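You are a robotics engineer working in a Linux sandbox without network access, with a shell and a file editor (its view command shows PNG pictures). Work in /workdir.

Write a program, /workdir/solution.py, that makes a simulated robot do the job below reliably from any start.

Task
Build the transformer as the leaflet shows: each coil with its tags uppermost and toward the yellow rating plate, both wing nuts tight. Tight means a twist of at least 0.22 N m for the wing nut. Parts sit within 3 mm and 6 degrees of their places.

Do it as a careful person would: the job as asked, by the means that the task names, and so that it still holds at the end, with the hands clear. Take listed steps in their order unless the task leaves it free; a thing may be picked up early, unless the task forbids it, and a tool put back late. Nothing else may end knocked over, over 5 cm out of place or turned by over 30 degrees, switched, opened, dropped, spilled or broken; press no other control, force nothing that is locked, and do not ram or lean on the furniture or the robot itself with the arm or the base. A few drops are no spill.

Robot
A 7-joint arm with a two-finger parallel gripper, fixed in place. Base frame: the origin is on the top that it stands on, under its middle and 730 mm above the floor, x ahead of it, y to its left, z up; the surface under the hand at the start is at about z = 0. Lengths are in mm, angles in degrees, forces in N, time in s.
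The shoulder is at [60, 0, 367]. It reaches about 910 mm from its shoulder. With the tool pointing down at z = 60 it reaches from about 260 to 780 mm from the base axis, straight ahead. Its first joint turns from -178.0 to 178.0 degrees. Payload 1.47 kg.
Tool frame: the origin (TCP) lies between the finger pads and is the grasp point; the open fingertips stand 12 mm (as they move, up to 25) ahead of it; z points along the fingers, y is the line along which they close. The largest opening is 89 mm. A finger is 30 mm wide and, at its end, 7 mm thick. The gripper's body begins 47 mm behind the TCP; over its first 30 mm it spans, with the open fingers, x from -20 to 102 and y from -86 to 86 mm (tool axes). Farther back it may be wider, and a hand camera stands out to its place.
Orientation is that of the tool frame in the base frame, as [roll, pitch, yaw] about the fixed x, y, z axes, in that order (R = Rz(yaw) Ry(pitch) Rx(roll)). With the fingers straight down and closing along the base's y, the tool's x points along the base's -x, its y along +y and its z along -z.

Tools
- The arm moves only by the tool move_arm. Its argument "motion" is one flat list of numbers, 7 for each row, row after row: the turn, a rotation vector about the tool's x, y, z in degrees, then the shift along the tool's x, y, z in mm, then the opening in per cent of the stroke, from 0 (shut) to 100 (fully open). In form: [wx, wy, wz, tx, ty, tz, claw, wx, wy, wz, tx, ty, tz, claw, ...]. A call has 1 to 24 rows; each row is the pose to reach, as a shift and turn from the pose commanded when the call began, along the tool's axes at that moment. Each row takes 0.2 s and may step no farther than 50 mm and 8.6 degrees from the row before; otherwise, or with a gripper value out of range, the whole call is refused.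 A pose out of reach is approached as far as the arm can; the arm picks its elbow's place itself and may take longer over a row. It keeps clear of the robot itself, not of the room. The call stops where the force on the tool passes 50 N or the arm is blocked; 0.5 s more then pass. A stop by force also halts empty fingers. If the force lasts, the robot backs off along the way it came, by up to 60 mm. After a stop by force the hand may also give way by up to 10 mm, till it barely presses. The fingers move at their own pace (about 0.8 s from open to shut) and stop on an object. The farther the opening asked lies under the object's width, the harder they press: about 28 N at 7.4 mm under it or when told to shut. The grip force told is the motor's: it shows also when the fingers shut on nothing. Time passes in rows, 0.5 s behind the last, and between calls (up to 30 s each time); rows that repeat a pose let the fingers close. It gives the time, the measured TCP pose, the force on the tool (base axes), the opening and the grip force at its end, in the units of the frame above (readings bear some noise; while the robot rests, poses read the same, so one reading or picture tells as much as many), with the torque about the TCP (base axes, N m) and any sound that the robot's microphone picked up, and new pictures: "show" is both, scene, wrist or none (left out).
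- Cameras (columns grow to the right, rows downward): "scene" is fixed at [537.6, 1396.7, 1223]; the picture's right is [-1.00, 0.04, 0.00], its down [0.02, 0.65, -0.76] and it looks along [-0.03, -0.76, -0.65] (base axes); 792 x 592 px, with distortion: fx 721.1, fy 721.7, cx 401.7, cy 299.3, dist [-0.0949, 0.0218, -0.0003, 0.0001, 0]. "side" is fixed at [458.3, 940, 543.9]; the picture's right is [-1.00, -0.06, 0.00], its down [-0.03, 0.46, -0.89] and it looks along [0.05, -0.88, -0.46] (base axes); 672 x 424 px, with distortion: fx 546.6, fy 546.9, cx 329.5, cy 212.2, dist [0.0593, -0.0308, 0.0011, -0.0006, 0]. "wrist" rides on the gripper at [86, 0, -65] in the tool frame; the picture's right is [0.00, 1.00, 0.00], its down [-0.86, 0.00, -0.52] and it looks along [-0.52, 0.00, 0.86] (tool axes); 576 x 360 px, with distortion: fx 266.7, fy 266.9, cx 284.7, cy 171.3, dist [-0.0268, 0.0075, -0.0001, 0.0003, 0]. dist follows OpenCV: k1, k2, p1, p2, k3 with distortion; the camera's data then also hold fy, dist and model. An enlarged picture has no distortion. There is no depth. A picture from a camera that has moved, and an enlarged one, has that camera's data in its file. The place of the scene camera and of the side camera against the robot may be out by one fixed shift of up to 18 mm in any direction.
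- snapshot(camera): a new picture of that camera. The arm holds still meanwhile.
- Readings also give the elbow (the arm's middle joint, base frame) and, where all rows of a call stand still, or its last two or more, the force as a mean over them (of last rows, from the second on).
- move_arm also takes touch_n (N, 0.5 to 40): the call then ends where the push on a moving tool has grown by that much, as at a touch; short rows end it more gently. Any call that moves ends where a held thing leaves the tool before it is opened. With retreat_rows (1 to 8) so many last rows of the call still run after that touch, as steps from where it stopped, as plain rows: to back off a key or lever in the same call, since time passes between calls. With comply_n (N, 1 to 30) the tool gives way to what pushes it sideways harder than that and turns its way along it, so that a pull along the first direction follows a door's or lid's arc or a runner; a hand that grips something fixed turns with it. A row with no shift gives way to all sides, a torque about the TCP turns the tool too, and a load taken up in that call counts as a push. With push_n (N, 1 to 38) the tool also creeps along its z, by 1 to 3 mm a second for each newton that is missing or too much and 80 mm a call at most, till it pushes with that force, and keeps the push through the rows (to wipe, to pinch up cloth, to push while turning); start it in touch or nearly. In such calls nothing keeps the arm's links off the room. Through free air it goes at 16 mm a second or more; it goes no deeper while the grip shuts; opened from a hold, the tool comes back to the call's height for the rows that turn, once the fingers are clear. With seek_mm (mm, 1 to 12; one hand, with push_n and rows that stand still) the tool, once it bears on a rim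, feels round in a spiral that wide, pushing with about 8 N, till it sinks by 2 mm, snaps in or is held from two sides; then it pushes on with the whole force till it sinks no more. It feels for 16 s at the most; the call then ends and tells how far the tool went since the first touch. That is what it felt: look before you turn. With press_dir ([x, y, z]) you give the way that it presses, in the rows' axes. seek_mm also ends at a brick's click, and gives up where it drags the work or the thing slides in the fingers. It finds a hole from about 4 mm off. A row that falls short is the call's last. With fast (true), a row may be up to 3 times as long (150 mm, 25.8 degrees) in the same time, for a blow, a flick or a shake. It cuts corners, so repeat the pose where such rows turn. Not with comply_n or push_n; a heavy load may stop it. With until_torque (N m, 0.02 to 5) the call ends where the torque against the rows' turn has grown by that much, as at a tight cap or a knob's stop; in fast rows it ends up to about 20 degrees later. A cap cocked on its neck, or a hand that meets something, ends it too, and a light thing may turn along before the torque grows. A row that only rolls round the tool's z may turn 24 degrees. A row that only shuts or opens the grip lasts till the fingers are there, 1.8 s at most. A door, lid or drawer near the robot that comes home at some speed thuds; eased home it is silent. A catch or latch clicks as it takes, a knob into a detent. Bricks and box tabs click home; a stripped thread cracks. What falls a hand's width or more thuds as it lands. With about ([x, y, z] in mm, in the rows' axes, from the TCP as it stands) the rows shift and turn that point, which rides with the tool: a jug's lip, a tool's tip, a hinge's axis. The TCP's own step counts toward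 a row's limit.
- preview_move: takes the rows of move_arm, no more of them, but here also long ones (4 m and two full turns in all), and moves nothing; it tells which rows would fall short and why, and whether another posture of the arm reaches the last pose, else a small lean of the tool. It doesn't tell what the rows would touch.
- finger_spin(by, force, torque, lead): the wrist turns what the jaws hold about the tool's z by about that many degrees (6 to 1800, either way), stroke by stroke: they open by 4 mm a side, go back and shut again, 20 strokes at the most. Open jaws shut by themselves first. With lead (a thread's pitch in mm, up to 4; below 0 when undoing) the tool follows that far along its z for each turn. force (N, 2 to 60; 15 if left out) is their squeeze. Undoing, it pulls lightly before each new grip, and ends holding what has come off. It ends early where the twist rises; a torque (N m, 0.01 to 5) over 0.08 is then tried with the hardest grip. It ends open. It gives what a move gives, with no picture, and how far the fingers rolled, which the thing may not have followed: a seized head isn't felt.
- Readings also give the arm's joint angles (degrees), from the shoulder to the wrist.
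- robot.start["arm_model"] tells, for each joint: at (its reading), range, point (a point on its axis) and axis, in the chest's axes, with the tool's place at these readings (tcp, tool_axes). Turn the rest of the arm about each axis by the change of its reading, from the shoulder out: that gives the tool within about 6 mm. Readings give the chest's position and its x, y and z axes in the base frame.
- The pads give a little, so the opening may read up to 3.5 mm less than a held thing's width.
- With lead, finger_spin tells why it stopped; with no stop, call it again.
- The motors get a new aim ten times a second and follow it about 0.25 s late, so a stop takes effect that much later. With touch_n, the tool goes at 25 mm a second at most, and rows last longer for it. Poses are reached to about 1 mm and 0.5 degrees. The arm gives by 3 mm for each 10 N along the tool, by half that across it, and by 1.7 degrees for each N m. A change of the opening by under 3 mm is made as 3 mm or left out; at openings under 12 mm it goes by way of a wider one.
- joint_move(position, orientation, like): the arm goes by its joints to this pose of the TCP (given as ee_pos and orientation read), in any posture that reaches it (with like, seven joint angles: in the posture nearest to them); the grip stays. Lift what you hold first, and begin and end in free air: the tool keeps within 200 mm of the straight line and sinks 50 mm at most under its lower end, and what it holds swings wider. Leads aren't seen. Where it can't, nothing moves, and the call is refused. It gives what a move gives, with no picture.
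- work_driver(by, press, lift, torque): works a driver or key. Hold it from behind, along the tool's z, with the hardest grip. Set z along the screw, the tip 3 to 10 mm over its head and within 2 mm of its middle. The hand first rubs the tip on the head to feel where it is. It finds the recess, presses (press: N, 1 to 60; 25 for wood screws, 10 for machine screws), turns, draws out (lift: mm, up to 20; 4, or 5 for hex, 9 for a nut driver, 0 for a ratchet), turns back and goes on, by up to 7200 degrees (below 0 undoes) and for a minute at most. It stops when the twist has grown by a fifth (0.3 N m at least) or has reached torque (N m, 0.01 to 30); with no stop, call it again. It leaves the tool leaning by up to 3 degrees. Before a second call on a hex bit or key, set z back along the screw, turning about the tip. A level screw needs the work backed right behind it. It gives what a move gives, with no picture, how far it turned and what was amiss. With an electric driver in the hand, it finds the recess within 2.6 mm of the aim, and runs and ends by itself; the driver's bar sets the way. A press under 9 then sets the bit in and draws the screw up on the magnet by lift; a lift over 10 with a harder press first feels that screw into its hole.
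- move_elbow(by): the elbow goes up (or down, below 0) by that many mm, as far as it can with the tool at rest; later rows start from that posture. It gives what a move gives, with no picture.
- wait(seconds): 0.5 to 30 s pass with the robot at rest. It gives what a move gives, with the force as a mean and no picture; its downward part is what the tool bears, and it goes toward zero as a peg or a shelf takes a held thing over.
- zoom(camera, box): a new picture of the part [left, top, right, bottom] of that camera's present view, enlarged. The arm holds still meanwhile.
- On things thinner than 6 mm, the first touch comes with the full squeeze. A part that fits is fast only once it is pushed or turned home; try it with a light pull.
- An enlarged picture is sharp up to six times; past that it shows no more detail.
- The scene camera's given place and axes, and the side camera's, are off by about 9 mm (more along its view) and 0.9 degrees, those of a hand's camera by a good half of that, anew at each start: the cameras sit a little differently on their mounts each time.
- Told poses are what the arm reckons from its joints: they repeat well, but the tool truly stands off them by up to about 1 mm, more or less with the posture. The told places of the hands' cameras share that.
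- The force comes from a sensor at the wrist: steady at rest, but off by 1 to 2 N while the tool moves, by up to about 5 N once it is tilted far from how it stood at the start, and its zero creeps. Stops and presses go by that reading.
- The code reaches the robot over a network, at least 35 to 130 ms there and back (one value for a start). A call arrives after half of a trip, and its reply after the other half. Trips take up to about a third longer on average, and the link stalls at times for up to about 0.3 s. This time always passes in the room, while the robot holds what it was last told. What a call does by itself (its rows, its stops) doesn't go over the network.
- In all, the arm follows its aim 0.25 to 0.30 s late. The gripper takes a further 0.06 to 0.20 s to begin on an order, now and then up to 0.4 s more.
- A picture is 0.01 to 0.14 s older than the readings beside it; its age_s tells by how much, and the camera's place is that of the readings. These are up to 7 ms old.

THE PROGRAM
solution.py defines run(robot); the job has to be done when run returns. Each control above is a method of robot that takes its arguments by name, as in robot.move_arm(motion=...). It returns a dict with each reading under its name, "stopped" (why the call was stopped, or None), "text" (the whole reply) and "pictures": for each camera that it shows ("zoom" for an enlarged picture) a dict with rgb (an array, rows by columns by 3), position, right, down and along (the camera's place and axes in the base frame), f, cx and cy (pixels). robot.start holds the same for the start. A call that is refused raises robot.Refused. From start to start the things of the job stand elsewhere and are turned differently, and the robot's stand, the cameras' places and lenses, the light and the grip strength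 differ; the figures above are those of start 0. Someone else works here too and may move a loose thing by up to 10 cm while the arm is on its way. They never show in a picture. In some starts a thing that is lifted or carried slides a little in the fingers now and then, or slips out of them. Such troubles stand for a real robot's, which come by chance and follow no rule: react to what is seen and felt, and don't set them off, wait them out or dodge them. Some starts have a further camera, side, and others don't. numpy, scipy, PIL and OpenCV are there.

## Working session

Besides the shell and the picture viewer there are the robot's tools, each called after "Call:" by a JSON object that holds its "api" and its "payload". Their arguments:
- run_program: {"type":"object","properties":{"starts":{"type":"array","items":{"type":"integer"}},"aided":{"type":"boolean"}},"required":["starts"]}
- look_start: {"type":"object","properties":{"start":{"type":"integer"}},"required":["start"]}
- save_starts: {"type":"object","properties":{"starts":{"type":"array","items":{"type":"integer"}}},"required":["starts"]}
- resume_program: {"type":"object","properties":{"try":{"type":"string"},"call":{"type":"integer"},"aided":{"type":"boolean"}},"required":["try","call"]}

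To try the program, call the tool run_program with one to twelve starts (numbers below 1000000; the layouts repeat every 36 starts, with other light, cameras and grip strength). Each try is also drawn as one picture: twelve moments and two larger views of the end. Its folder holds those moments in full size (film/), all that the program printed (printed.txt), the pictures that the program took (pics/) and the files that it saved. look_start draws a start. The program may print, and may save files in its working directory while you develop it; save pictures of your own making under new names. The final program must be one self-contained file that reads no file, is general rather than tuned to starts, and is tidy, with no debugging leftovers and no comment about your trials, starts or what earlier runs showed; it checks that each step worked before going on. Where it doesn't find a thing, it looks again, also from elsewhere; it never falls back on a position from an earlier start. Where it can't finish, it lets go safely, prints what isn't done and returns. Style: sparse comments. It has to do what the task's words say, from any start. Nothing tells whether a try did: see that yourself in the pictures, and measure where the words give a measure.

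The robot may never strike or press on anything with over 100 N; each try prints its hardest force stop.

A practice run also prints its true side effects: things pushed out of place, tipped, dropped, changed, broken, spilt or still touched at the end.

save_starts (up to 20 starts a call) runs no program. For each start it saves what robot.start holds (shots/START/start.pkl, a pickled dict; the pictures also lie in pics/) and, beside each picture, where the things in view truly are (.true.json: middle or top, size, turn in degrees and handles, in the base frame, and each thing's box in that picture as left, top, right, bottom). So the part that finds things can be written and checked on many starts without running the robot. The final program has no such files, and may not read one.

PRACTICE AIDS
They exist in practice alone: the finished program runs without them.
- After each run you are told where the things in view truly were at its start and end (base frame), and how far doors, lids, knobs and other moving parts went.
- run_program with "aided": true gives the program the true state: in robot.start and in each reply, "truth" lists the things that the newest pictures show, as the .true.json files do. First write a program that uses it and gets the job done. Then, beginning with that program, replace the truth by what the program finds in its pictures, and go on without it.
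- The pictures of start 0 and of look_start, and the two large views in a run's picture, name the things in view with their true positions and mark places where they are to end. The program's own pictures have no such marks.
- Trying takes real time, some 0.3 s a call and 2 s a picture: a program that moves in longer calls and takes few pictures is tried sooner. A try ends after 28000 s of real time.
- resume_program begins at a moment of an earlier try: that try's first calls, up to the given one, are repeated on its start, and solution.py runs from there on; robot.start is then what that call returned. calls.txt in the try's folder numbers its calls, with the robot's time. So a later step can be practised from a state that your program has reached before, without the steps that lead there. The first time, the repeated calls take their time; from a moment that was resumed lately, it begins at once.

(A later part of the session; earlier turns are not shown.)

```bash
cd /workdir && cat src/g_bench.py src/h_plan.py
```

```text
# ---------------------------------------------------------------- the bench

SURE = 0.6


def slab(top):
    s = Shape()
    s.block(span(2000), span(2000), (-50, top))
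    return s


BARE_BENCH = Space([(slab(0), SAME, 0.7)])


def grid(xs, ys, yaws):
    return np.array([shift(x, y) @ turn(2, yaw) for x, y, yaw in itertools.product(xs, ys, yaws)])


def levelled(T):
    return shift(*T[:2, 3]) @ turn(2, heading(T[:3, 0]))


def on_bench(shape, T):
    return T[2, 3]


class Bench:
    """What is known of the core, the boards, the leaflet and the loose things."""

    def __init__(self, arm):
        self.arm = arm
        self.core = self.room = self.leaflet = None
        self.boards, self.things, self.built = {}, [], []

    def stack(self):
        return [(kind.shape, self.core @ seat) for kind, seat in self.built]

    def bodies(self, but=None):
        """All that may hide something from the camera."""
        bodies = [(STAND, np.eye(4)), (CORE.shape, self.core), *self.stack()]
        bodies += [] if self.leaflet is None else [(LEAFLET, self.leaflet)]
        return bodies + [thing.body for thing in self.things if thing is not but]

    def space(self, floor=0, but=None):
        """The obstacles, with all under the floor's height taken as one."""
        obstacles = [(slab(floor), np.eye(4), 0.7), (STAND, np.eye(4), 5)]
        if self.core is not None:
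            obstacles += [(ROOM, self.room, 10), (CORE.shape, self.core, 1.5)]
            obstacles += [(*body, 1.5) for body in self.stack()]
            obstacles += [(BOARDS[side], T, 0.7) for side, T in self.boards.items()]
            obstacles += [(*thing.body, 2) for thing in self.things if thing is not but]
            if self.leaflet is None:
                obstacles += [(LEAFLET, self.room @ shift(x, 230), 10) for x in (-200, 200)]
            else:
                obstacles.append((LEAFLET, self.leaflet, 8))
        return Space(obstacles)

    def hover(self, shape, T):
        """How high a thing would be over the bench, the board or the stand under it."""
        points = apply(T, shape.vertices)
        lowest, ground = points[:, 2].min(), 0
        feet = points[points[:, 2] < lowest + 2]
        for side, deck in [*self.boards.items(), (0, self.core)]:
            if (np.abs(apply(inverse(deck), feet)[:, :2]) < ((127, 107) if side else (77, 52))).all(1).any():
                x, y, _ = apply(inverse(deck) @ T, shape.middle)
                if shape is COLLAR.shape and side and np.hypot(abs(side * x + 45) - 40, y + 45) < 12:
                    return lowest - 16
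                if shape is STRAP.shape and side > 0 and np.hypot(x - 85, y - 40) < 20:
                    return lowest - 17
                ground = BOARD_TOP
        return lowest - ground

    def go(self, tool, also=()):
        return self.arm.travel(self.space(floor=45), tool, also)

    def look_at(self, point, aside=0, distance=400):
        """Brings the camera to where it sees a point at a slant; tells whether it got there."""
        bearing = heading(point - SHOULDER) + aside
        leans = (55, 45, 7, 31, 68) if norm((point - SHOULDER)[:2]) > 480 else (7, 17, 55, 31, -5)
        return any(self.go(viewpoint(point, bearing + off, lean, distance))
                   for lean in leans for off in (0, 25, -25))

    def zoom(self, shape, T):
        return self.arm.picture(apply(T, shape.middle + 1.25 * (shape.vertices - shape.middle)))

    def spot_core(self):
        """The core as the camera sees it from here, or None."""
        wide = self.arm.picture()
        for spot in wide.yellow_spots():
            seen = identify([CORE], spot * (1, 1, 0), 20, wide, (), on_bench)
            if seen and seen.share > 0.35:
                seen = identify([CORE], seen.pose[:3, 3], 0, self.zoom(*seen.body), (), on_bench)
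                if seen and seen.share > 0.5 and seen.merit > CORE.least:
                    return seen
        return None

    def find_core(self):
        """Finds the core, and from views all round it how the camera sits on the hand."""
        arm = self.arm
        for bearing, radius in itertools.product((0, 35, -35, 70, -70), (370, 290)):
            point = SHOULDER * X + rot(2, bearing) @ (radius * X)
            seen = self.spot_core() if self.go(viewpoint(point, 0.7 * bearing, 15, 400)) else None
            if seen is None:
                continue
            self.core = self.room = levelled(seen.pose)
            pictures = list(seen.pictures)
            above = viewpoint(self.core[:3, 3] + 125 * Z, heading(self.core[:3, 3] - SHOULDER), 0, 165)
            posture = self.space(45).posture(above, arm.joints)
            for roll in (-120, -40, 40, 120) if posture is not None else ():
                if arm.reach(self.space(45), np.r_[posture[:6], roll]):
                    pictures.append(self.zoom(CORE.shape, self.core))
            starts = np.concatenate([shift(z=z) @ self.core @ grid([0], [0], (-3, 0, 3)) for z in (-9, -3, 3, 9)])
            poses = []
            for picture in pictures:
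                moved, scores = picture.sweep(CORE.shape, starts, 25, 1)
                poses += [*fit(CORE.shape, moved[scores.argmax()], [picture], (1, 1, 5, 10, 10, 6),
                               reaches=(4, 3, 3, 2, 1.5, 1, 1))]
            told = arm.mount
            self.core = calibrate(arm, CORE.shape, pictures, poses)
            shares = [judge(CORE.shape, self.core, picture)[1] for picture in pictures]
            if len(shares) > 3 and min(shares) > 0.45:
                return
            arm.mount = told
        raise GiveUp('the core was not found')

    def follow_core(self, held=()):
        """Measures where the core stands now; tells whether it was seen."""
        others = [*held, *self.stack(), *(thing.body for thing in self.things)]
        picture = self.zoom(CORE.shape, self.core)
        T = fit(CORE.shape, self.core, [picture], (0.15, 0.15, 3, 4, 4, 0.5), others, (5, 4, 3, 2, 1.5, 1, 1))[0]
        if judge(CORE.shape, T, picture, others)[1] < 0.5:
            return False
        self.core = T
        return True

    def fixture(self, shape, poses, picture):
        """The best of some poses for a thing that stands level, or None."""
        others = [body for body in self.bodies() if body[0] is not shape]
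        poses, scores = picture.sweep(shape, self.room @ poses, 20, 3, others)
        fits = [fit(shape, poses[i], [picture], (0.05, 0.05, 5, 15, 15, 0.5), others, (12, 8, 5, 3, 2, 2))[0]
                for i in np.argsort(-scores)[:8]]
        best = max(fits, key=lambda T: judge(shape, T, picture, others)[0])
        return levelled(best) if judge(shape, best, picture, others)[1] > SURE else None

    def find_leaflet(self):
        for aside in (0, 35, -35):
            if self.leaflet is None and self.look_at(apply(self.room, (0, 230, 100)), aside, 450):
                poses = grid(range(-240, 241, 30), range(220, 341, 15), range(-12, 13, 3))
                self.leaflet = self.fixture(LEAFLET, poses, self.arm.picture())

    def missing(self):
        kinds = [thing.kind for thing in self.things] + [kind for kind, _ in self.built]
        return [kind for kind in KINDS if kinds.count(kind) < kind.count]

    def add(self, thing):
        """Notes a thing; a better find takes the place of one that it cuts or outnumbers."""
        if thing is None or thing.share < SURE or thing.merit < thing.kind.least:
            return None
        rivals = [other for other in self.things if Space([(*other.body, -2)]).blocks(*thing.body, -2)]
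        same = [other for other in self.things if other.kind is thing.kind]
        if not rivals and thing.kind not in self.missing():
            rivals = [min(same, key=lambda other: other.merit, default=thing)]
        if any(other.merit >= thing.merit for other in rivals):
            return None
        self.things = [other for other in self.things if other not in rivals] + [thing]
        return thing

    def inspect(self, thing):
        """Looks closely at a known thing; gives it as it is now, or None if it has gone."""
        self.things.remove(thing)
        picture, others = self.zoom(*thing.body), self.bodies()
        foot = thing.middle - Z * np.ptp(apply(thing.pose, thing.kind.shape.vertices)[:, 2]) / 2
        found = [best_twin(thing, [picture], others, self.hover),
                 identify(alike([thing.kind]), foot, 5, picture, others, self.hover)]
        alone = best_of(found)
        if thing.pictures and alone.share > SURE - 0.1:
            views = [*thing.pictures[-2:], picture]
            both = best_of(assess(seen.kind, seen.pose, views, others, self.hover) for seen in (thing, alone))
            if judge(*both.body, picture, others)[1] > alone.share - 0.08 and self.add(both):
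                return both
        return self.add(alone)

    def review(self, patience, about=np.zeros(3), within=np.inf):
        """Checks the known things that are in view, and looks for those that are missing."""
        wide = self.arm.picture()
        eye = wide.camera[:3, 3]

        def plain(point):
            return wide.grain(point) < 2 and angle(eye - point, Z) < 55 and norm(point - about) < within

        for side, shape in BOARDS.items():
            if side not in self.boards and angle(wide.camera[:3, 2], apply(self.room, 270 * side * X) - eye) < 20:
                poses = grid(side * np.arange(210, 331, 30), range(-60, 61, 30), range(-16, 17, 2))
                board = self.fixture(shape, poses, wide)
                self.boards.update({} if board is None else {side: board})
        for thing in list(self.things):
            others, points = self.bodies(thing), apply(thing.pose, thing.kind.shape.points)
            if thing in self.things and plain(thing.middle) and wide.uncovered(points, others).mean() > 0.8:
                unsure = len(thing.pictures) < 2 and within == np.inf
                if unsure or judge(*thing.body, wide, others)[1] < 0.3:
                    self.inspect(thing)
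        board_corners = [apply(T, corners((-130, -110, 9), (130, 110, 9))) for T in self.boards.values()]
        for spot in wide.busy_spots(self.bodies()):
            u, v, _ = apply(inverse(self.room), spot)
            if patience == 0 or not self.missing():
                break
            if not (abs(u) < 620 and -350 < v < 330 and plain(spot) and wide.uncovered(spot, self.bodies(), 9)):
                continue
            if patience < 5 and any(norm(points - spot).min() < 14 for points in board_corners):
                continue
            picture = self.arm.picture(spot + corners((-70, -70, 0), (70, 70, 0)))
            seen = identify(alike(self.missing()), spot * (1, 1, 0) + 5 * Z, 22, picture, self.bodies(), self.hover)
            patience -= self.add(seen) is None

    def views(self):
        """Places to look at and how far aside from, the likeliest first."""
        places = [(-280, 10), (280, 10), (0, -130), (-330, -150), (330, -150), (-450, 100), (450, 100),
                  (-150, 130), (150, 130)]
        return [(apply(self.room, (u, v, 0)), aside) for u, v in places for aside in (-35, 35)]

    def look_about(self, point):
        """Looks for what is missing near a point."""
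        for aside in (-35, 35):
            if self.missing() and self.look_at(point * (1, 1, 0), aside, 380):
                self.review(4)

    def search(self, kind):
        """Looks all over the bench for a kind of thing, the second time from nearer."""
        for (patience, off, distance), (point, aside) in itertools.product(((4, 0, 400), (20, 20, 320)), self.views()):
            if any(thing.kind is kind for thing in self.things):
                return
            if self.look_at(point, aside + off, distance):
                self.review(patience)

    def explore(self):
        self.find_core()
        self.find_leaflet()
        for k, (point, aside) in enumerate(self.views()):
            if k >= 4 and not self.missing():
                break
            if self.look_at(point, aside):
                self.review(3 if k < 4 else 6)


# ---------------------------------------------------------------- planning

LIFT, STEEP = 55, 13
OVER_CORE = STUD_TOP + 12
REGRIP = 100
PUSH = 42


@dataclass(eq=False)
class Pinch:
    """Two sides to hold a thing by, and how deep and how far aside their middle may lie on the pads."""
    axis: np.ndarray
    centre: np.ndarray
    width: float
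    depths: tuple
    least_depth: float
    slides: tuple = (0, -9, 9)
    rolls: tuple = tuple(range(0, 360, 15))
    flat: bool = True
    cost: float = 0

    def held(self, tool, T):
        """A thing's pose in the tool's frame once the fingers have closed on it."""
        T = inverse(tool) @ T
        centre, normal = apply(T, self.centre), T[:3, :3] @ self.axis
        R = swing(normal, np.sign(normal[1]) * Y) if self.flat else np.eye(3)
        return pose(R, centre * (1, 0, 1)) @ shift(*-centre) @ T


@dataclass(eq=False)
class Handling:
    """How a kind is held, which of its poses are the same, and its rests with the regrips they cost."""
    pinches: list
    same: list
    rests: list


def symmetries(step, height=None):
    flips = [SAME] if height is None else [SAME, shift(z=height) @ turn(0, 180)]
    return [turn(2, yaw) @ flip for yaw in range(0, 360, step) for flip in flips]


def coil_handling(height):
    half = height / 2
    pinches = [Pinch(X, half * Z, 50, (half - 2, half - 7, 0), -8),
               Pinch(Z, half * Z, height, (15, 5), -10, cost=5)]
    return Handling(pinches, [SAME], [(Z, 0), (-Y, 1), (-Z, 2), (X, 2), (-X, 2)])


NUT_PINCHES = [Pinch(Y, 15 * Z, 3.4, (4,), 3, (0,), (180,)),
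               Pinch(X, 18 * Z, 38, (6.5, 5, 3.5, 2), 1, (0, -5, 5, -9, 9), flat=False),
               Pinch(Z, 10.5 * Z, 21, (6.5, 4, 2), 1, (0,), cost=20),
               *(Pinch(Y, 15 * Z + 14 * side * X, 3.4, (5, 3), 1, (0, -5, 5),
                       tuple(180 + side * np.array((30, 45, 60, 67))), cost=20) for side in (-1, 1))]
HANDLING = {
    COLLAR: Handling([Pinch(axis, 3 * Z, 47.6, (6, 4, 1.8), -1) for axis in (X, Y)],
                     symmetries(90, 6), [(Z, 0), (-Z, 0)]),
    YELLOW: coil_handling(30),
    GREEN: coil_handling(24),
    YOKE: Handling([Pinch(Y, 12 * Z, 25, (9, 5, 1), -4), Pinch(Z, 12 * Z, 24, (9, 5, 1), -4)],
                   symmetries(180, 24), [(Z, 0), (-Z, 0), (X, 1), (-X, 1), (Y, 2), (-Y, 2)]),
    STRAP: Handling([Pinch(Y, 2.25 * Z, 30, (6, 4, 1.3), -0.5)], symmetries(180, 4.5), [(Z, 0), (-Z, 0)]),
    NUT: Handling(NUT_PINCHES, symmetries(30), [(Z, 0), (Y, 1), (-Y, 1)])}


@dataclass(eq=False)
class Seat:
    """Where a part belongs, in the frame of the core."""
    kind: Kind
    x: float
    z: float

    @property
    def pose(self):
        return shift(self.x, 0, self.z)

    @property
    def rim(self):
        """The height at which the part meets the leg or the stud."""
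        return LEG_TOP if self.z < LEG_TOP else STUD_TOP

    @property
    def slack(self):
        """How high over its seat the part may be let go to slide down."""
        return LEG_TOP - 10 - self.z if self.z < LEG_TOP else 3


SEATS = [*(Seat(kind, x, z) for kind, z in ((COLLAR, 36), (YELLOW, 42), (COLLAR, 72), (GREEN, 78)) for x in LEGS),
         Seat(YOKE, 0, LEG_TOP), Seat(STRAP, 0, 129), *(Seat(NUT, x, 133.5) for x in LEGS)]


@dataclass(eq=False)
class Grip:
    cost: float
    pinch: Pinch
    tool: np.ndarray
    opening: float = 0
    slant: float = 0
    push: np.ndarray = None

    def raised(self, height):
        """The tool's pose on its way in, which runs along the pads and ends steeply."""
        up = Z - self.tool[:3, 1] * self.tool[2, 1]
        back = self.tool[:3, 2] - up * self.tool[2, 2] / up[2]
        return shift(*height * up / up[2] - self.slant * max(height - STEEP, 0) * unit(back)) @ self.tool


def lean(tools):
    return np.degrees(np.arccos(np.clip(-tools[..., 2, 2], -1, 1)))


def squared(thing):
    """A thing's pose, with a tilt taken out that is too small to be true."""
    up = thing.pose[2, :3]
    axis = np.round(up / np.abs(up).max() * 0.51)
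    if angle(up, axis) > (7 if thing.kind is NUT and axis[2] else 3):
        return thing.pose
    return nudged(thing.pose, thing.middle, np.r_[np.radians(rotvec(swing(thing.pose[:3, :3] @ axis, Z))), 0, 0, 0])


def all_grips(kind, T, present):
    """All ways to close the fingers on a thing, the plainest first."""
    grips = []
    for pinch in HANDLING[kind].pinches:
        normal, centre = T[:3, :3] @ pinch.axis, apply(T, pinch.centre)
        slope = 90 - angle(normal, Z)
        roll, side, depth, slide = np.array(list(
            itertools.product(pinch.rolls, (0, 180), pinch.depths, pinch.slides))).T
        offsets = pose(rot(2, 0 * side), np.c_[-slide, 0 * slide, depth - fingertip(pinch.width)])
        square = T @ pose(swing(Y, pinch.axis), pinch.centre) @ turn(1, roll) @ turn(2, side) @ offsets
        for skew in {0, -round(slope), -12, 12, -24, 24}:
            if abs(slope + skew) > 40 or abs(skew) > 30:
                continue
            tools = nudged(square, centre, np.r_[np.radians(skew) * unit(np.cross(normal, Z)), 0, 0, 0])
            costs = (pinch.cost + 0.4 * lean(tools) + abs(skew) * (1 if pinch.flat else 0.2) + 0.8 * np.abs(slide)
                     + 15 * (max(pinch.depths) - depth) / (max(pinch.depths) - pinch.least_depth)
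                     + norm(tools[:, :3, 0] - present[:3, 0]) * 2)
            deep = depth - pinch.width / 2 * np.sin(np.radians(abs(skew))) >= pinch.least_depth
            good = (lean(tools) < 70) & (deep | (not pinch.flat and skew == -round(slope)))
            grips += [Grip(cost, pinch, tool) for cost, tool in zip(costs[good], tools[good])]
    return sorted(grips, key=lambda grip: grip.cost)


def clear(space, width, tools):
    """Whether there is room for the hand to hold a thing of this width, and to let go."""
    return not (space.blocks(hand_shape(round(width + 7)), tools) or space.blocks(finger_shape(round(width)), tools))


def placement(bench, space, seat, held, width):
    """The best way to put a held part on: cost, its pose on the core, and how far it has to slide."""
    if seat.kind is NUT and (width > 8 or angle(held[:3, 2], -Z) > 3 or norm(held[:2, 3]) > 1):
        return None
    found = []
    for same in HANDLING[seat.kind].same:
        tool = bench.core @ seat.pose @ same @ inverse(held)
        if lean(tool) > 50:
            continue
        top, slide = OVER_CORE - seat.z, None
        for rise in np.r_[np.arange(top, seat.slack, -8), np.arange(seat.slack, 0, -3), 0]:
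            if not clear(space, width, shift(z=rise) @ tool):
                break
            slide = rise
        if slide is not None and slide <= seat.slack:
            posture = space.posture(shift(z=top) @ tool, bench.arm.joints, [shift(z=slide) @ tool])
            if posture is not None:
                wrist = 0.2 * abs(posture[6] + 120) if seat.kind is NUT else 0.02 * abs(posture[6])
                cost = 0.3 * lean(tool) + 0.2 * slide + 0.02 * strain(posture[None])[0] + wrist
                found.append((cost, seat.pose @ same, slide))
    return min(found, key=lambda way: way[0], default=None)


def set_downs(kind, held, width):
    """The ways to stand a held thing on the bench, best first: cost, and its pose over the origin."""
    wrist, found = -held[2, :3], []
    for (up, regrips), tipped in itertools.product(HANDLING[kind].rests, (0, 10, 20) if kind is NUT else (0,)):
        up = from_rotvec(tipped * unit(np.cross(up, wrist))) @ up
        if angle(up, wrist) < 70:
            T = pose(swing(up, Z), -swing(up, Z) @ kind.shape.middle)
            T[2, 3] -= apply(T, kind.shape.vertices)[:, 2].min()
            for fall in (0.5,) if kind is NUT else (0.5, 3, 6):
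                if clear(BARE_BENCH, width, shift(z=fall) @ T @ inverse(held)):
                    cost = REGRIP * (1 + regrips) + 0.3 * angle(up, wrist) + tipped + 5 * fall
                    found.append((cost, shift(z=fall) @ T))
                    break
    return sorted(found, key=lambda way: way[0])


def free_place(bench, kind, held, width):
    """A pose for a held thing on the open bench, where the arm reaches it from all sides."""
    space, room = bench.space(), Shape()
    room.block(span(65), span(65), (2, 80))
    spots = [T[:3, 3] for T in bench.room @ grid(range(-480, 481, 40), (-150, -190, -230), [0])
             if not space.blocks(room, T)]
    spots.sort(key=lambda spot: abs(norm((spot - SHOULDER)[:2]) - 440) + 0.1 * norm(spot - bench.arm.tool[:3, 3]))
    for (_, T), spot in itertools.product(set_downs(kind, held, width), spots[:6]):
        found = []
        for place in grid([spot[0]], [spot[1]], range(0, 360, 30)) @ T:
            tool = place @ inverse(held)
            posture = space.posture(shift(z=LIFT) @ tool, bench.arm.joints, [tool])
            if posture is not None and clear(space, width, tool):
                found.append((strain(posture[None])[0] + 0.2 * abs(posture[6]), place))
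        if found:
            return min(found, key=lambda way: way[0])[1]
    return None


def finds_way_in(grip, extent, space, itself):
    """Sets the opening and the slant with which the hand gets to a grip."""
    for grip.opening in (round(extent) + 14, round(extent) + 7):
        hand = hand_shape(min(grip.opening, 88))
        if grip.opening < FULL_WIDTH and not space.blocks(hand, grip.tool):
            for grip.slant in (0, 1, 2.2) if lean(grip.tool) > 10 else (0,):
                way = np.array([grip.raised(height) for height in (0, 6, STEEP, 22, 32, 43, LIFT)])
                if not space.blocks(hand, way) and not itself.blocks(hand, way):
                    return True
    return False


def best_grip(bench, thing, seat):
    """The grip that gets a thing to its seat most simply, or with no seat, out of the way."""
    kind, T = thing.kind, squared(thing)
    error = bench.hover(kind.shape, T)
    error *= abs(error) < 3
    T = shift(z=-error) @ T
    space, itself = bench.space(but=thing), Space([(kind.shape, T, 1)])
    outlooks, best = {}, None
    for grip in all_grips(kind, T, bench.arm.tool):
        if best is not None and (grip.cost >= best.cost or len(outlooks) > 8 and best.cost < REGRIP):
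            break
        width, held = grip.pinch.width, grip.pinch.held(grip.tool, T)
        key = (width, *np.round(held * (10, 10, 10, 1)).ravel())
        if best is not None and grip.cost + outlooks.get(key, 0) >= best.cost:
            continue
        if space.blocks(finger_shape(round(width)), grip.tool):
            continue
        extent = 2 * np.abs(apply(inverse(grip.tool) @ T, kind.shape.vertices)[:, 1]).max()
        if not finds_way_in(grip, extent, space, itself):
            continue
        posture = space.posture(grip.raised(LIFT), bench.arm.joints, [grip.tool])
        if posture is None:
            continue
        if key not in outlooks:
            ways = [seat and placement(bench, space, seat, held, width), *set_downs(kind, held, width)]
            outlooks[key] = min((way[0] for way in ways if way), default=np.inf)
        cost = grip.cost + outlooks[key] + (8 if grip.opening < extent + 10 else 0) + 3 * grip.slant + 0.25 * max(abs(posture[4]) - 70, 0)
        if cost < (np.inf if best is None else best.cost):
            best = Grip(cost, grip.pinch, shift(z=error) @ grip.tool, grip.opening, grip.slant)
    return best


def best_push(bench, thing):
    """How the shut fingers can push a thing to where there is more room, or None."""
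    space, points = bench.space(but=thing), apply(thing.pose, thing.kind.shape.vertices)
    around, pushes = bench.space(-20, thing), []
    for bearing, height, side in itertools.product(range(0, 360, 20), (3, BOARD_TOP + 1.5), (90, -90)):
        ahead = rot(2, bearing) @ X
        behind = ((points - thing.middle) @ ahead).min() - 11
        start = pose(rot(2, bearing + side) @ rot(0, 180),
                     thing.middle * (1, 1, 0) + (height + fingertip(0)) * Z + behind * ahead)
        steps = (LIFT * Z, 25 * Z, 0 * Z, PUSH * ahead / 2, PUSH * ahead)
        way = np.array([shift(*step) @ start for step in steps])
        moved = np.array([shift(*(length * ahead + 3 * Z)) @ thing.pose for length in (10, 25, PUSH)])
        if height > points[:, 2].max() - 3 or space.blocks(hand_shape(0), way):
            continue
        if not around.blocks(thing.kind.shape, moved, -1.5):
            room = beyond(apply(moved[-1:], thing.kind.shape.middle), around.frames[1:], around.halves[1:])
            cost = height - room.min() + 2 * norm(start[:3, 0] - bench.arm.tool[:3, 0])
            pushes.append(Grip(cost, None, start, push=PUSH * ahead))
    for grip in sorted(pushes, key=lambda grip: grip.cost):
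        ends = [grip.tool, shift(*grip.push) @ grip.tool]
        if space.posture(grip.raised(LIFT), bench.arm.joints, ends) is not None:
            return grip
    return None
```

```bash
cd /workdir && cat src/b_shapes.py src/f_kinds.py
```

```text
# ---------------------------------------------------------------- shapes

class Shape:
    """Convex solids, and sample points on the edges that show in a picture."""

    def __init__(self, step=3.0):
        self.step, self.weight = step, 1
        self.vertices, self.hulls = np.zeros((0, 3)), []
        self.frames, self.halves = np.zeros((0, 4, 4)), np.zeros((0, 3))
        self.points, self.tangents = np.zeros((0, 3)), np.zeros((0, 3))
        self.radii, self.weights = np.zeros(0), np.zeros(0)

    def screen(self, vertices):
        self.hulls.append(np.unique(ConvexHull(vertices).equations.round(4), axis=0).astype(np.float32))

    def solid(self, vertices, frame=np.eye(4)):
        lo, hi = vertices.min(0), vertices.max(0)
        self.frames = np.r_[self.frames, [frame @ shift(*(lo + hi) / 2)]]
        self.halves = np.r_[self.halves, [(hi - lo) / 2]]
        vertices = apply(frame, vertices)
        self.vertices = np.r_[self.vertices, vertices]
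        self.screen(vertices)
        self.middle = (self.vertices.min(0) + self.vertices.max(0)) / 2
        self.radius = norm(self.vertices - self.middle).max()

    def block(self, x, y, z, frame=np.eye(4)):
        self.solid(corners(*zip(x, y, z)), frame)

    def samples(self, points, tangents, radius=0):
        self.points = np.r_[self.points, points]
        self.tangents = np.r_[self.tangents, np.broadcast_to(tangents, points.shape)]
        self.radii = np.r_[self.radii, np.full(len(points), radius)]
        self.weights = np.r_[self.weights, np.full(len(points), self.weight)]

    def line(self, a, b, radius=0):
        a, b = np.array(a, float), np.array(b, float)
        n = int(norm(b - a) / self.step + 0.51)
        self.samples(a + np.outer((np.arange(n) + 0.5) / max(n, 1), b - a), unit(b - a), radius)

    def loop(self, points):
        for a, b in zip(points, np.roll(points, -1, 0)):
            self.line(a, b)

    def rectangle(self, x, y, z):
        self.loop([(x[0], y[0], z), (x[1], y[0], z), (x[1], y[1], z), (x[0], y[1], z)])

    def circle(self, x, radius, z, n=12):
        rays = rot(2, np.arange(n) * 360 / n) @ X
        self.samples((x, 0, z) + radius * rays, np.cross(Z, rays))

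    def prism(self, base, rise):
        base = np.array(base, float)
        self.solid(np.r_[base, base + rise])
        self.loop(base)
        self.loop(base + rise)
        for point in base:
            self.line(point, point + rise)

    def box(self, x, y, z):
        self.prism([(x[i], y[k], z[0]) for i, k in ((0, 0), (1, 0), (1, 1), (0, 1))],
                   Z * (z[1] - z[0]))

    def tube(self, x, radius, z):
        ring = x * X + radius * rot(2, np.arange(0, 360, 30)) @ X
        self.solid(np.r_[ring + z[0] * Z, ring + z[1] * Z])
        for side in (-radius, radius):
            self.line((x, 0, z[0]), (x, 0, z[1]), side)

    def thinned(self, count):
        sparse = copy.copy(self)
        keep = np.unique(np.linspace(0, len(self.points) - 1, count).astype(int))
        for name in ('points', 'tangents', 'radii', 'weights'):
            setattr(sparse, name, getattr(self, name)[keep])
        return sparse

    def outline(self, eyes):
        """The sample points; those of a tube go to its flanks as each eye sees them."""
        return self.points + self.radii[:, None] * unit(np.cross(Z, eyes[:, None] - self.points))

    def hides(self, eyes, points, inset):
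        """Whether a solid, shrunk by the inset, stands between each eye and its points."""
        hidden = np.zeros(points.shape[:-1], bool)
        eyes, points = eyes[:, None].astype(np.float32), points.astype(np.float32)
        for planes in self.hulls:
            start, end = (np.tensordot(planes[:, :3], v, (1, 2)) for v in (points, eyes))
            fall = start - end
            t = (start + planes[:, 3, None, None] + inset) / np.where(fall, fall, 1e-9)
            hidden |= np.where(fall >= 0, t, 0).max(0) < np.where(fall < 0, t, 1).min(0)
        return hidden


def span(half, middle=0):
    return middle - half, middle + half


LEGS = (-36, 36)
WING = ((5.5, 2), (17, 9), (19, 18.5), (12, 21), (5.5, 9.8))
CLAMP_TOP, LEG_TOP, STUD_TOP, BOARD_TOP = 34, 105, 141, 9


@functools.cache
def core_shape():
    s = Shape(4)
    s.box(span(79.4), span(54.6), (0, 7.7))
    s.rectangle(span(36.3), (-51.9, -23.7), 8.1)
    s.block(span(36), span(12.5), (0, CLAMP_TOP + 1))
    for side, x in zip((-1, 1), LEGS):
        s.box(span(61.5), span(1.95, 14.45 * side), (7.7, CLAMP_TOP))
        s.box(span(12.5, x), span(12.5), (7.7, LEG_TOP - 1.5))
        s.rectangle(span(11, x), span(11), LEG_TOP)
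        s.tube(x, 3, (LEG_TOP, STUD_TOP - 1))
        s.circle(x, 2, STUD_TOP, 6)
    return s


def plate_shape():
    s = Shape(2.5)
    s.box(span(23.8), span(23.8), (0, 6))
    s.rectangle(span(14.25), span(14.25), 6)
    return s


def collar_shape():
    s = plate_shape()
    s.hulls.clear()
    section = ((23.8, 0), (23.8, 6), (14.25, 6), (13, 4.75), (13, 1.25), (14.25, 0))
    for R in rot(2, range(0, 360, 90)):
        s.screen(np.array([(x, y, z) for x in span(23.8) for y, z in section]) @ R)
    for half, z in ((13, 4.75), (13, 1.25), (14.25, 0)):
        s.rectangle(span(half), span(half), z)
    return s


def bobbin_shape(height, band):
    s = Shape(2.5)
    s.box(span(25), span(25), (0, 2.2))
    s.box(span(25), span(25), (height - 2.2, height))
    s.box(span(24.3), span(24.3), span(band, height / 2))
    s.block(span(23), span(23), (1, height - 1))
    for z in (0, height):
        s.rectangle(span(13.05), span(13.05), z)
    return s


def coil_shape(height, band):
    s = bobbin_shape(height, band)
    s.weight = 1.5
    for x in (-19, 19):
        s.box(span(4, x), (-29.1, -25), (height - 4.8, height - 0.3))
        s.box(span(2.8, x), (-36.1, -29.1), (height - 2.7, height - 1.9))
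    return s


def bar_shape():
    s = Shape(2.5)
    s.box(span(48.5), span(12.5), (0, 24))
    return s


def yoke_shape():
    s = bar_shape()
    s.weight = 3
    for x, z in itertools.product(LEGS, (0, 24)):
        s.circle(x, 3.45, z)
    return s


@functools.cache
def strap_shape():
    s = Shape(2.5)
    s.block(span(56), span(15), (0, 4.5))
    for side, z in itertools.product((-1, 1), (0, 4.5)):
        s.line((-52, 15 * side, z), (52, 15 * side, z))
        s.line((56 * side, -11, z), (56 * side, 11, z))
    s.weight = 2
    for x, z in itertools.product(LEGS, (0, 4.5)):
        s.circle(x, 3.4, z)
    return s


@functools.cache
def nut_shape():
    s = Shape(1.2)
    s.tube(0, 7.5, (0, 9.6))
    for z in (0, 9.6):
        s.circle(0, 7.5, z, 32)
        s.circle(0, 3.3, z, 16)
    for side in (-1, 1):
        s.prism([(side * x, -1.7, z) for x, z in WING], 3.4 * Y)
    return s


def pinched_nut_shape():
    """What shows of a nut whose wings lie between the pads: the edges that run across them."""
    s, nut = Shape(0.6), nut_shape()
    s.hulls, s.middle = nut.hulls, nut.middle
    for side, (x, z) in itertools.product((-1, 1), WING):
        s.line((side * x, -1.2, z), (side * x, 1.2, z))
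    s.weight = 0.5
    for z in (0, 9.6):
        s.circle(0, 7.5, z, 78)
    s.weights *= 5
    return s


def board_shape(side):
    """A board with its two collar stands and its peg; the one at +x also has the strap's rests."""
    s = Shape(8)
    s.box(span(130), span(110), (0, BOARD_TOP))
    for x in (-85, -5):
        s.block(span(17, side * x), span(17, -45), (0, 15.5))
        s.block(span(10, side * x), span(10, -45), (0, 20))
    s.block(span(2.5, side * 85), span(2.5, -65), (0, 19))
    for y in (19, 61) if side > 0 else ():
        s.block(span(20, 85), span(3.5, y), (0, 17))
    return s


def leaflet_shape():
    s = Shape(10)
    sheet = shift(0, -98, 7.5) @ turn(0, 60)
    s.block(span(210), (0, 300), (-6, 0), sheet)
    s.block(span(210), span(98), (0, 7))
    s.loop(apply(sheet, [(-210, 0, 0), (210, 0, 0), (210, 300, 0), (-210, 300, 0)]))
    return s


def room_shape():
    """The wall and its shelf, in the frame of the core."""
    s = Shape()
    s.block(span(900), (410, 500), (0, 1200))
    s.block(span(900), (190, 500), (610, 1200))
    return s


def stand_shape():
    """The robot's own stand."""
    s = Shape()
    s.block(span(138), (-125, 220), (60, 102))
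    s.block(span(110), span(110), (0, 60))
    for yaw in (0, 45):
        s.block(span(48), span(48), (100, 400), shift(60) @ turn(2, yaw))
    s.block(span(40, -100), span(40, 180), (100, 1200))
    return s


def fingertip(width):
    """How far the fingertips stand ahead of the TCP at this opening."""
    return np.sqrt(55 ** 2 - (width / 2 - 8.94) ** 2) - 30.04


@functools.cache
def finger_shape(width):
    s = Shape()
    y, z = width / 2, fingertip(width)
    finger = ((15, 0, 7, -40, 0), (8.5, 7, 13, -40, -6), (14, -2, 17, -54, -36),
              (7, 13, 30, -68, -44), (6, 25, 42, -92, -55))
    for (half, inner, outer, back, front), side in itertools.product(finger, (-1, 1)):
        s.block(span(half), (side * (y + inner), side * (y + outer)), (z + back, z + front))
    return s


@functools.cache
def hand_shape(width):
    s = copy.deepcopy(finger_shape(width))
    s.block(span(23), span(52), (-77, -45))
    s.block(span(38), span(57), (-160, -75))
    s.block((-54, -25), span(18), (-128, -77))
    s.block((68, 111), span(19), (-99, -56))
    s.block((30, 85), span(9), (-128, -73))
    return s


# ---------------------------------------------------------------- the things

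def ring(half, z):
    return np.array([(x, y, z) for x in (-half, 0, half) for y in (-half, 0, half) if x or y], float)


def leaning(tilt, bearings, period=360, up=Z):
    """Rests that lean off the one with this side up, as (side up, turn after which it repeats)."""
    return [(swing(Z, up) @ rot(2, bearing) @ rot(1, tilt) @ Z, period) for bearing in bearings]


@dataclass(eq=False)
class Kind:
    """A sort of thing. It is searched by its sketch, which is the same for all its twins."""
    name: str
    count: int
    least: float
    shape: Shape
    sketch: Shape
    rests: list
    twins: list
    paint: np.ndarray
    painted: object

    def poses(self, place):
        """The ways in which it may lie at a place: for each rest, its turns."""
        step = min(260 / self.sketch.radius, 12)
        for up, period in self.rests:
            R = swing(up, Z)
            T = pose(R, -R @ self.sketch.middle)
            T[2, 3] -= apply(T, self.sketch.vertices)[:, 2].min()
            yaws = np.linspace(0, period, int(period / step) + 1, endpoint=False)
            yield shift(*place) @ turn(2, yaws) @ T


def coil_kind(name, height, band, painted):
    rests = [(Z, 90), (X, 180), *leaning(7, (0, 45)), *leaning(12, (0, 30, 60)), *leaning(19, (0, 30, 60))]
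    twins = [turn(2, yaw) @ flip for yaw in range(0, 360, 90)
             for flip in (SAME, shift(z=height) @ turn(1, 180))]
    paint = np.r_[ring(24.3, height / 2 - 2.5), ring(24.3, height / 2 + 2.5)]
    return Kind(name, 2, 120, coil_shape(height, band), bobbin_shape(height, band), rests, twins, paint, painted)


SAME = np.eye(4)
COLLAR = Kind('collar', 4, 80, collar_shape(), plate_shape(), [(Z, 90), *leaning(13, (0, 45))], [SAME],
              np.r_[ring(17, 6), ring(21, 6)], lambda red, blue: red + blue / 2 > 0.22)
YELLOW = coil_kind('yellow coil', 30, 6.5, lambda red, blue: (red > -0.05) & (blue < -0.55))
GREEN = coil_kind('green coil', 24, 5.4, lambda red, blue: red < -0.08)
STRAP = Kind('strap', 1, 110, strap_shape(), strap_shape(), [(Z, 180), *leaning(6, [0]), *leaning(18, [90])],
             [SAME], ring(9, 4.5) * (3, 1, 1), lambda red, blue: blue - red > -0.08)
YOKE = Kind('yoke', 1, 130, yoke_shape(), bar_shape(),
            [(Z, 180), (X, 90), *leaning(6, [0]), *leaning(12, (0, 50)), *leaning(20, [90])],
            [SAME, shift(z=12) @ turn(0, 90) @ shift(z=-12)],
            np.concatenate([ring(12.5, z) * (2.5, 1, 1) for z in (0, 12, 24)]),
            lambda red, blue: (red > -0.06) & (red < 0.25) & (blue - red < 0))
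NUT = Kind('wing nut', 2, 40, nut_shape(), nut_shape(),
           [(Z, 180), (-Z, 180), (Y, 360), *leaning(22, range(0, 360, 45), up=Y), *leaning(22, (0, 90))], [SAME],
           np.array([(x, y, z) for x, z in ((-14, 14), (14, 14), (-11, 10), (11, 10)) for y in (-1.7, 1.7)]),
           lambda red, blue: (red < 0.4) & (blue > -0.7))
KINDS, COILS = (COLLAR, YELLOW, GREEN, STRAP, YOKE, NUT), (YELLOW, GREEN)
CORE = Kind('core', 1, 200, core_shape(), core_shape(), [(Z, 180)], [SAME, turn(2, 180)],
            ring(1, 8.1) * (30, 10, 1) - 37.8 * Y, lambda red, blue: (red > -0.1) & (blue < -0.45))
PINCHED_NUT = pinched_nut_shape()
LEAFLET, ROOM, STAND = leaflet_shape(), room_shape(), stand_shape()
BOARDS = {side: board_shape(side) for side in (-1, 1)}


@dataclass(eq=False)
class Thing:
    kind: Kind
    pose: np.ndarray
    pictures: list = ()
    merit: float = 0
    share: float = 0

    @property
    def middle(self):
        return apply(self.pose, self.kind.shape.middle)

    @property
    def body(self):
        return self.kind.shape, self.pose


def painted_share(kind, T, pictures):
    votes = []
    for picture in pictures:
        facing = ~kind.shape.hides(apply(inverse(T), picture.camera[None, :3, 3]), kind.paint[None], 0.5)[0]
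        votes.append(kind.painted(*picture.tint(apply(T, kind.paint[facing]))))
    votes = np.concatenate(votes)
    return (votes.sum() + 0.5) / (len(votes) + 1)


def assess(kind, T, pictures, others, hover, rough=False):
    """Fits a thing, or roughly its sketch, to pictures; it is drawn to the height of its rest."""
    shape = kind.sketch if rough else kind.shape
    level = np.abs(T[2, :3]).max() > 0.9993
    stages = ((1 / 30, 0.1, 0.3, (4, 3, 2)) if level else (1 / 30, 10, 2, (4, 3, 2)),
              (1 / 70, 10, 0.4, (1.5, 1, 1) if level else (3, 2, 1.5, 1)))
    for limit, tilt, rise, reaches in stages:
        ray, height = apply(T, shape.middle) - pictures[-1].camera[:3, 3], hover(shape, T)
        if abs(height) < limit * norm(ray):
            T = shift(*ray * height / max(-ray[2], norm(ray) / 2)) @ T
        else:
            rise = 6
        poses = fit(shape, T, pictures, (tilt, tilt, 12, 10, 10, rise), others, reaches)
        T = poses[-1]
    merit, share = np.mean([judge(shape, *view, others) for view in zip(poses, pictures)], 0)
    return Thing(kind, T, pictures, merit * min(0.3 + painted_share(kind, T, pictures), 1), share)


def best_of(things):
    def rank(thing):
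        level = np.abs(thing.pose[2, :3]).max() > 0.999
        return thing.merit * (1.08 if level else 1) / thing.kind.least ** 0.3
    return max(filter(None, things), key=rank, default=None)


def best_twin(thing, pictures, others, hover):
    return best_of(assess(thing.kind, thing.pose @ twin, pictures, others, hover) for twin in thing.kind.twins)


def identify(kinds, place, reach, picture, others, hover):
    """The thing that explains the picture best about a place, or None."""
    found = []
    for kind in kinds:
        rests = list(kind.poses(place))
        poses, scores = picture.sweep(kind.sketch, np.concatenate(rests), reach + kind.shape.radius / 2,
                                      0.8 if kind is NUT else 1.2, others)
        groups = np.split(np.arange(len(poses)), np.cumsum([len(rest) for rest in rests])[:-1])
        bests = sorted((group[scores[group].argmax()] for group in groups), key=lambda i: -scores[i])
        best = best_of(assess(kind, poses[i], [picture], others, hover, rough=True)
                       for i in bests[:5] if scores[i] > max(0.5, scores.max() - 0.12))
        if best and best.share > 0.5:
            found.append(best_twin(best, [picture], others, hover))
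    return best_of(found)


def in_hand(shape, held, centre, loose, picture):
    """Where a held thing is now, and the share of its edges that bears this out.

    It may have slid down between the pads, and turned by about so many degrees.
    """
    tool, found = picture.tool, []
    down = -tool[2, :3] * (1, 0, 1)
    for tilt, slide in itertools.product((0, -2 * loose, 2 * loose), (0, 2, 4, 6, 8, 11, 14, -2)):
        T = tool @ nudged(held, centre, np.r_[np.radians(tilt) * Y, slide * down])
        slack = (loose / 2, loose, loose / 2, loose / 2, 0.5, loose / 2)
        T = inverse(tool) @ fit(shape, T, [picture], slack, (), (2, 2, 1.5, 1, 0.7), tool[:3, :3])[0]
        merit, share = judge(shape, tool @ T, picture)
        moved, turned = apply(T @ inverse(held), centre) - centre, gap(T, held)[1]
        found.append((merit * np.exp(-0.04 * turned / loose - 0.01 * norm(moved)
                                     - 0.03 * norm(np.cross(moved, down))), share, T))
        if found[0][1] > 0.72:
            break
    _, share, T = max(found, key=lambda way: way[0])
    return T, share


def alike(kinds):
    """These kinds, and those that may be taken for them."""
    return [kind for kind in KINDS if kind in kinds or kind in COILS and set(kinds) & set(COILS)]
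```

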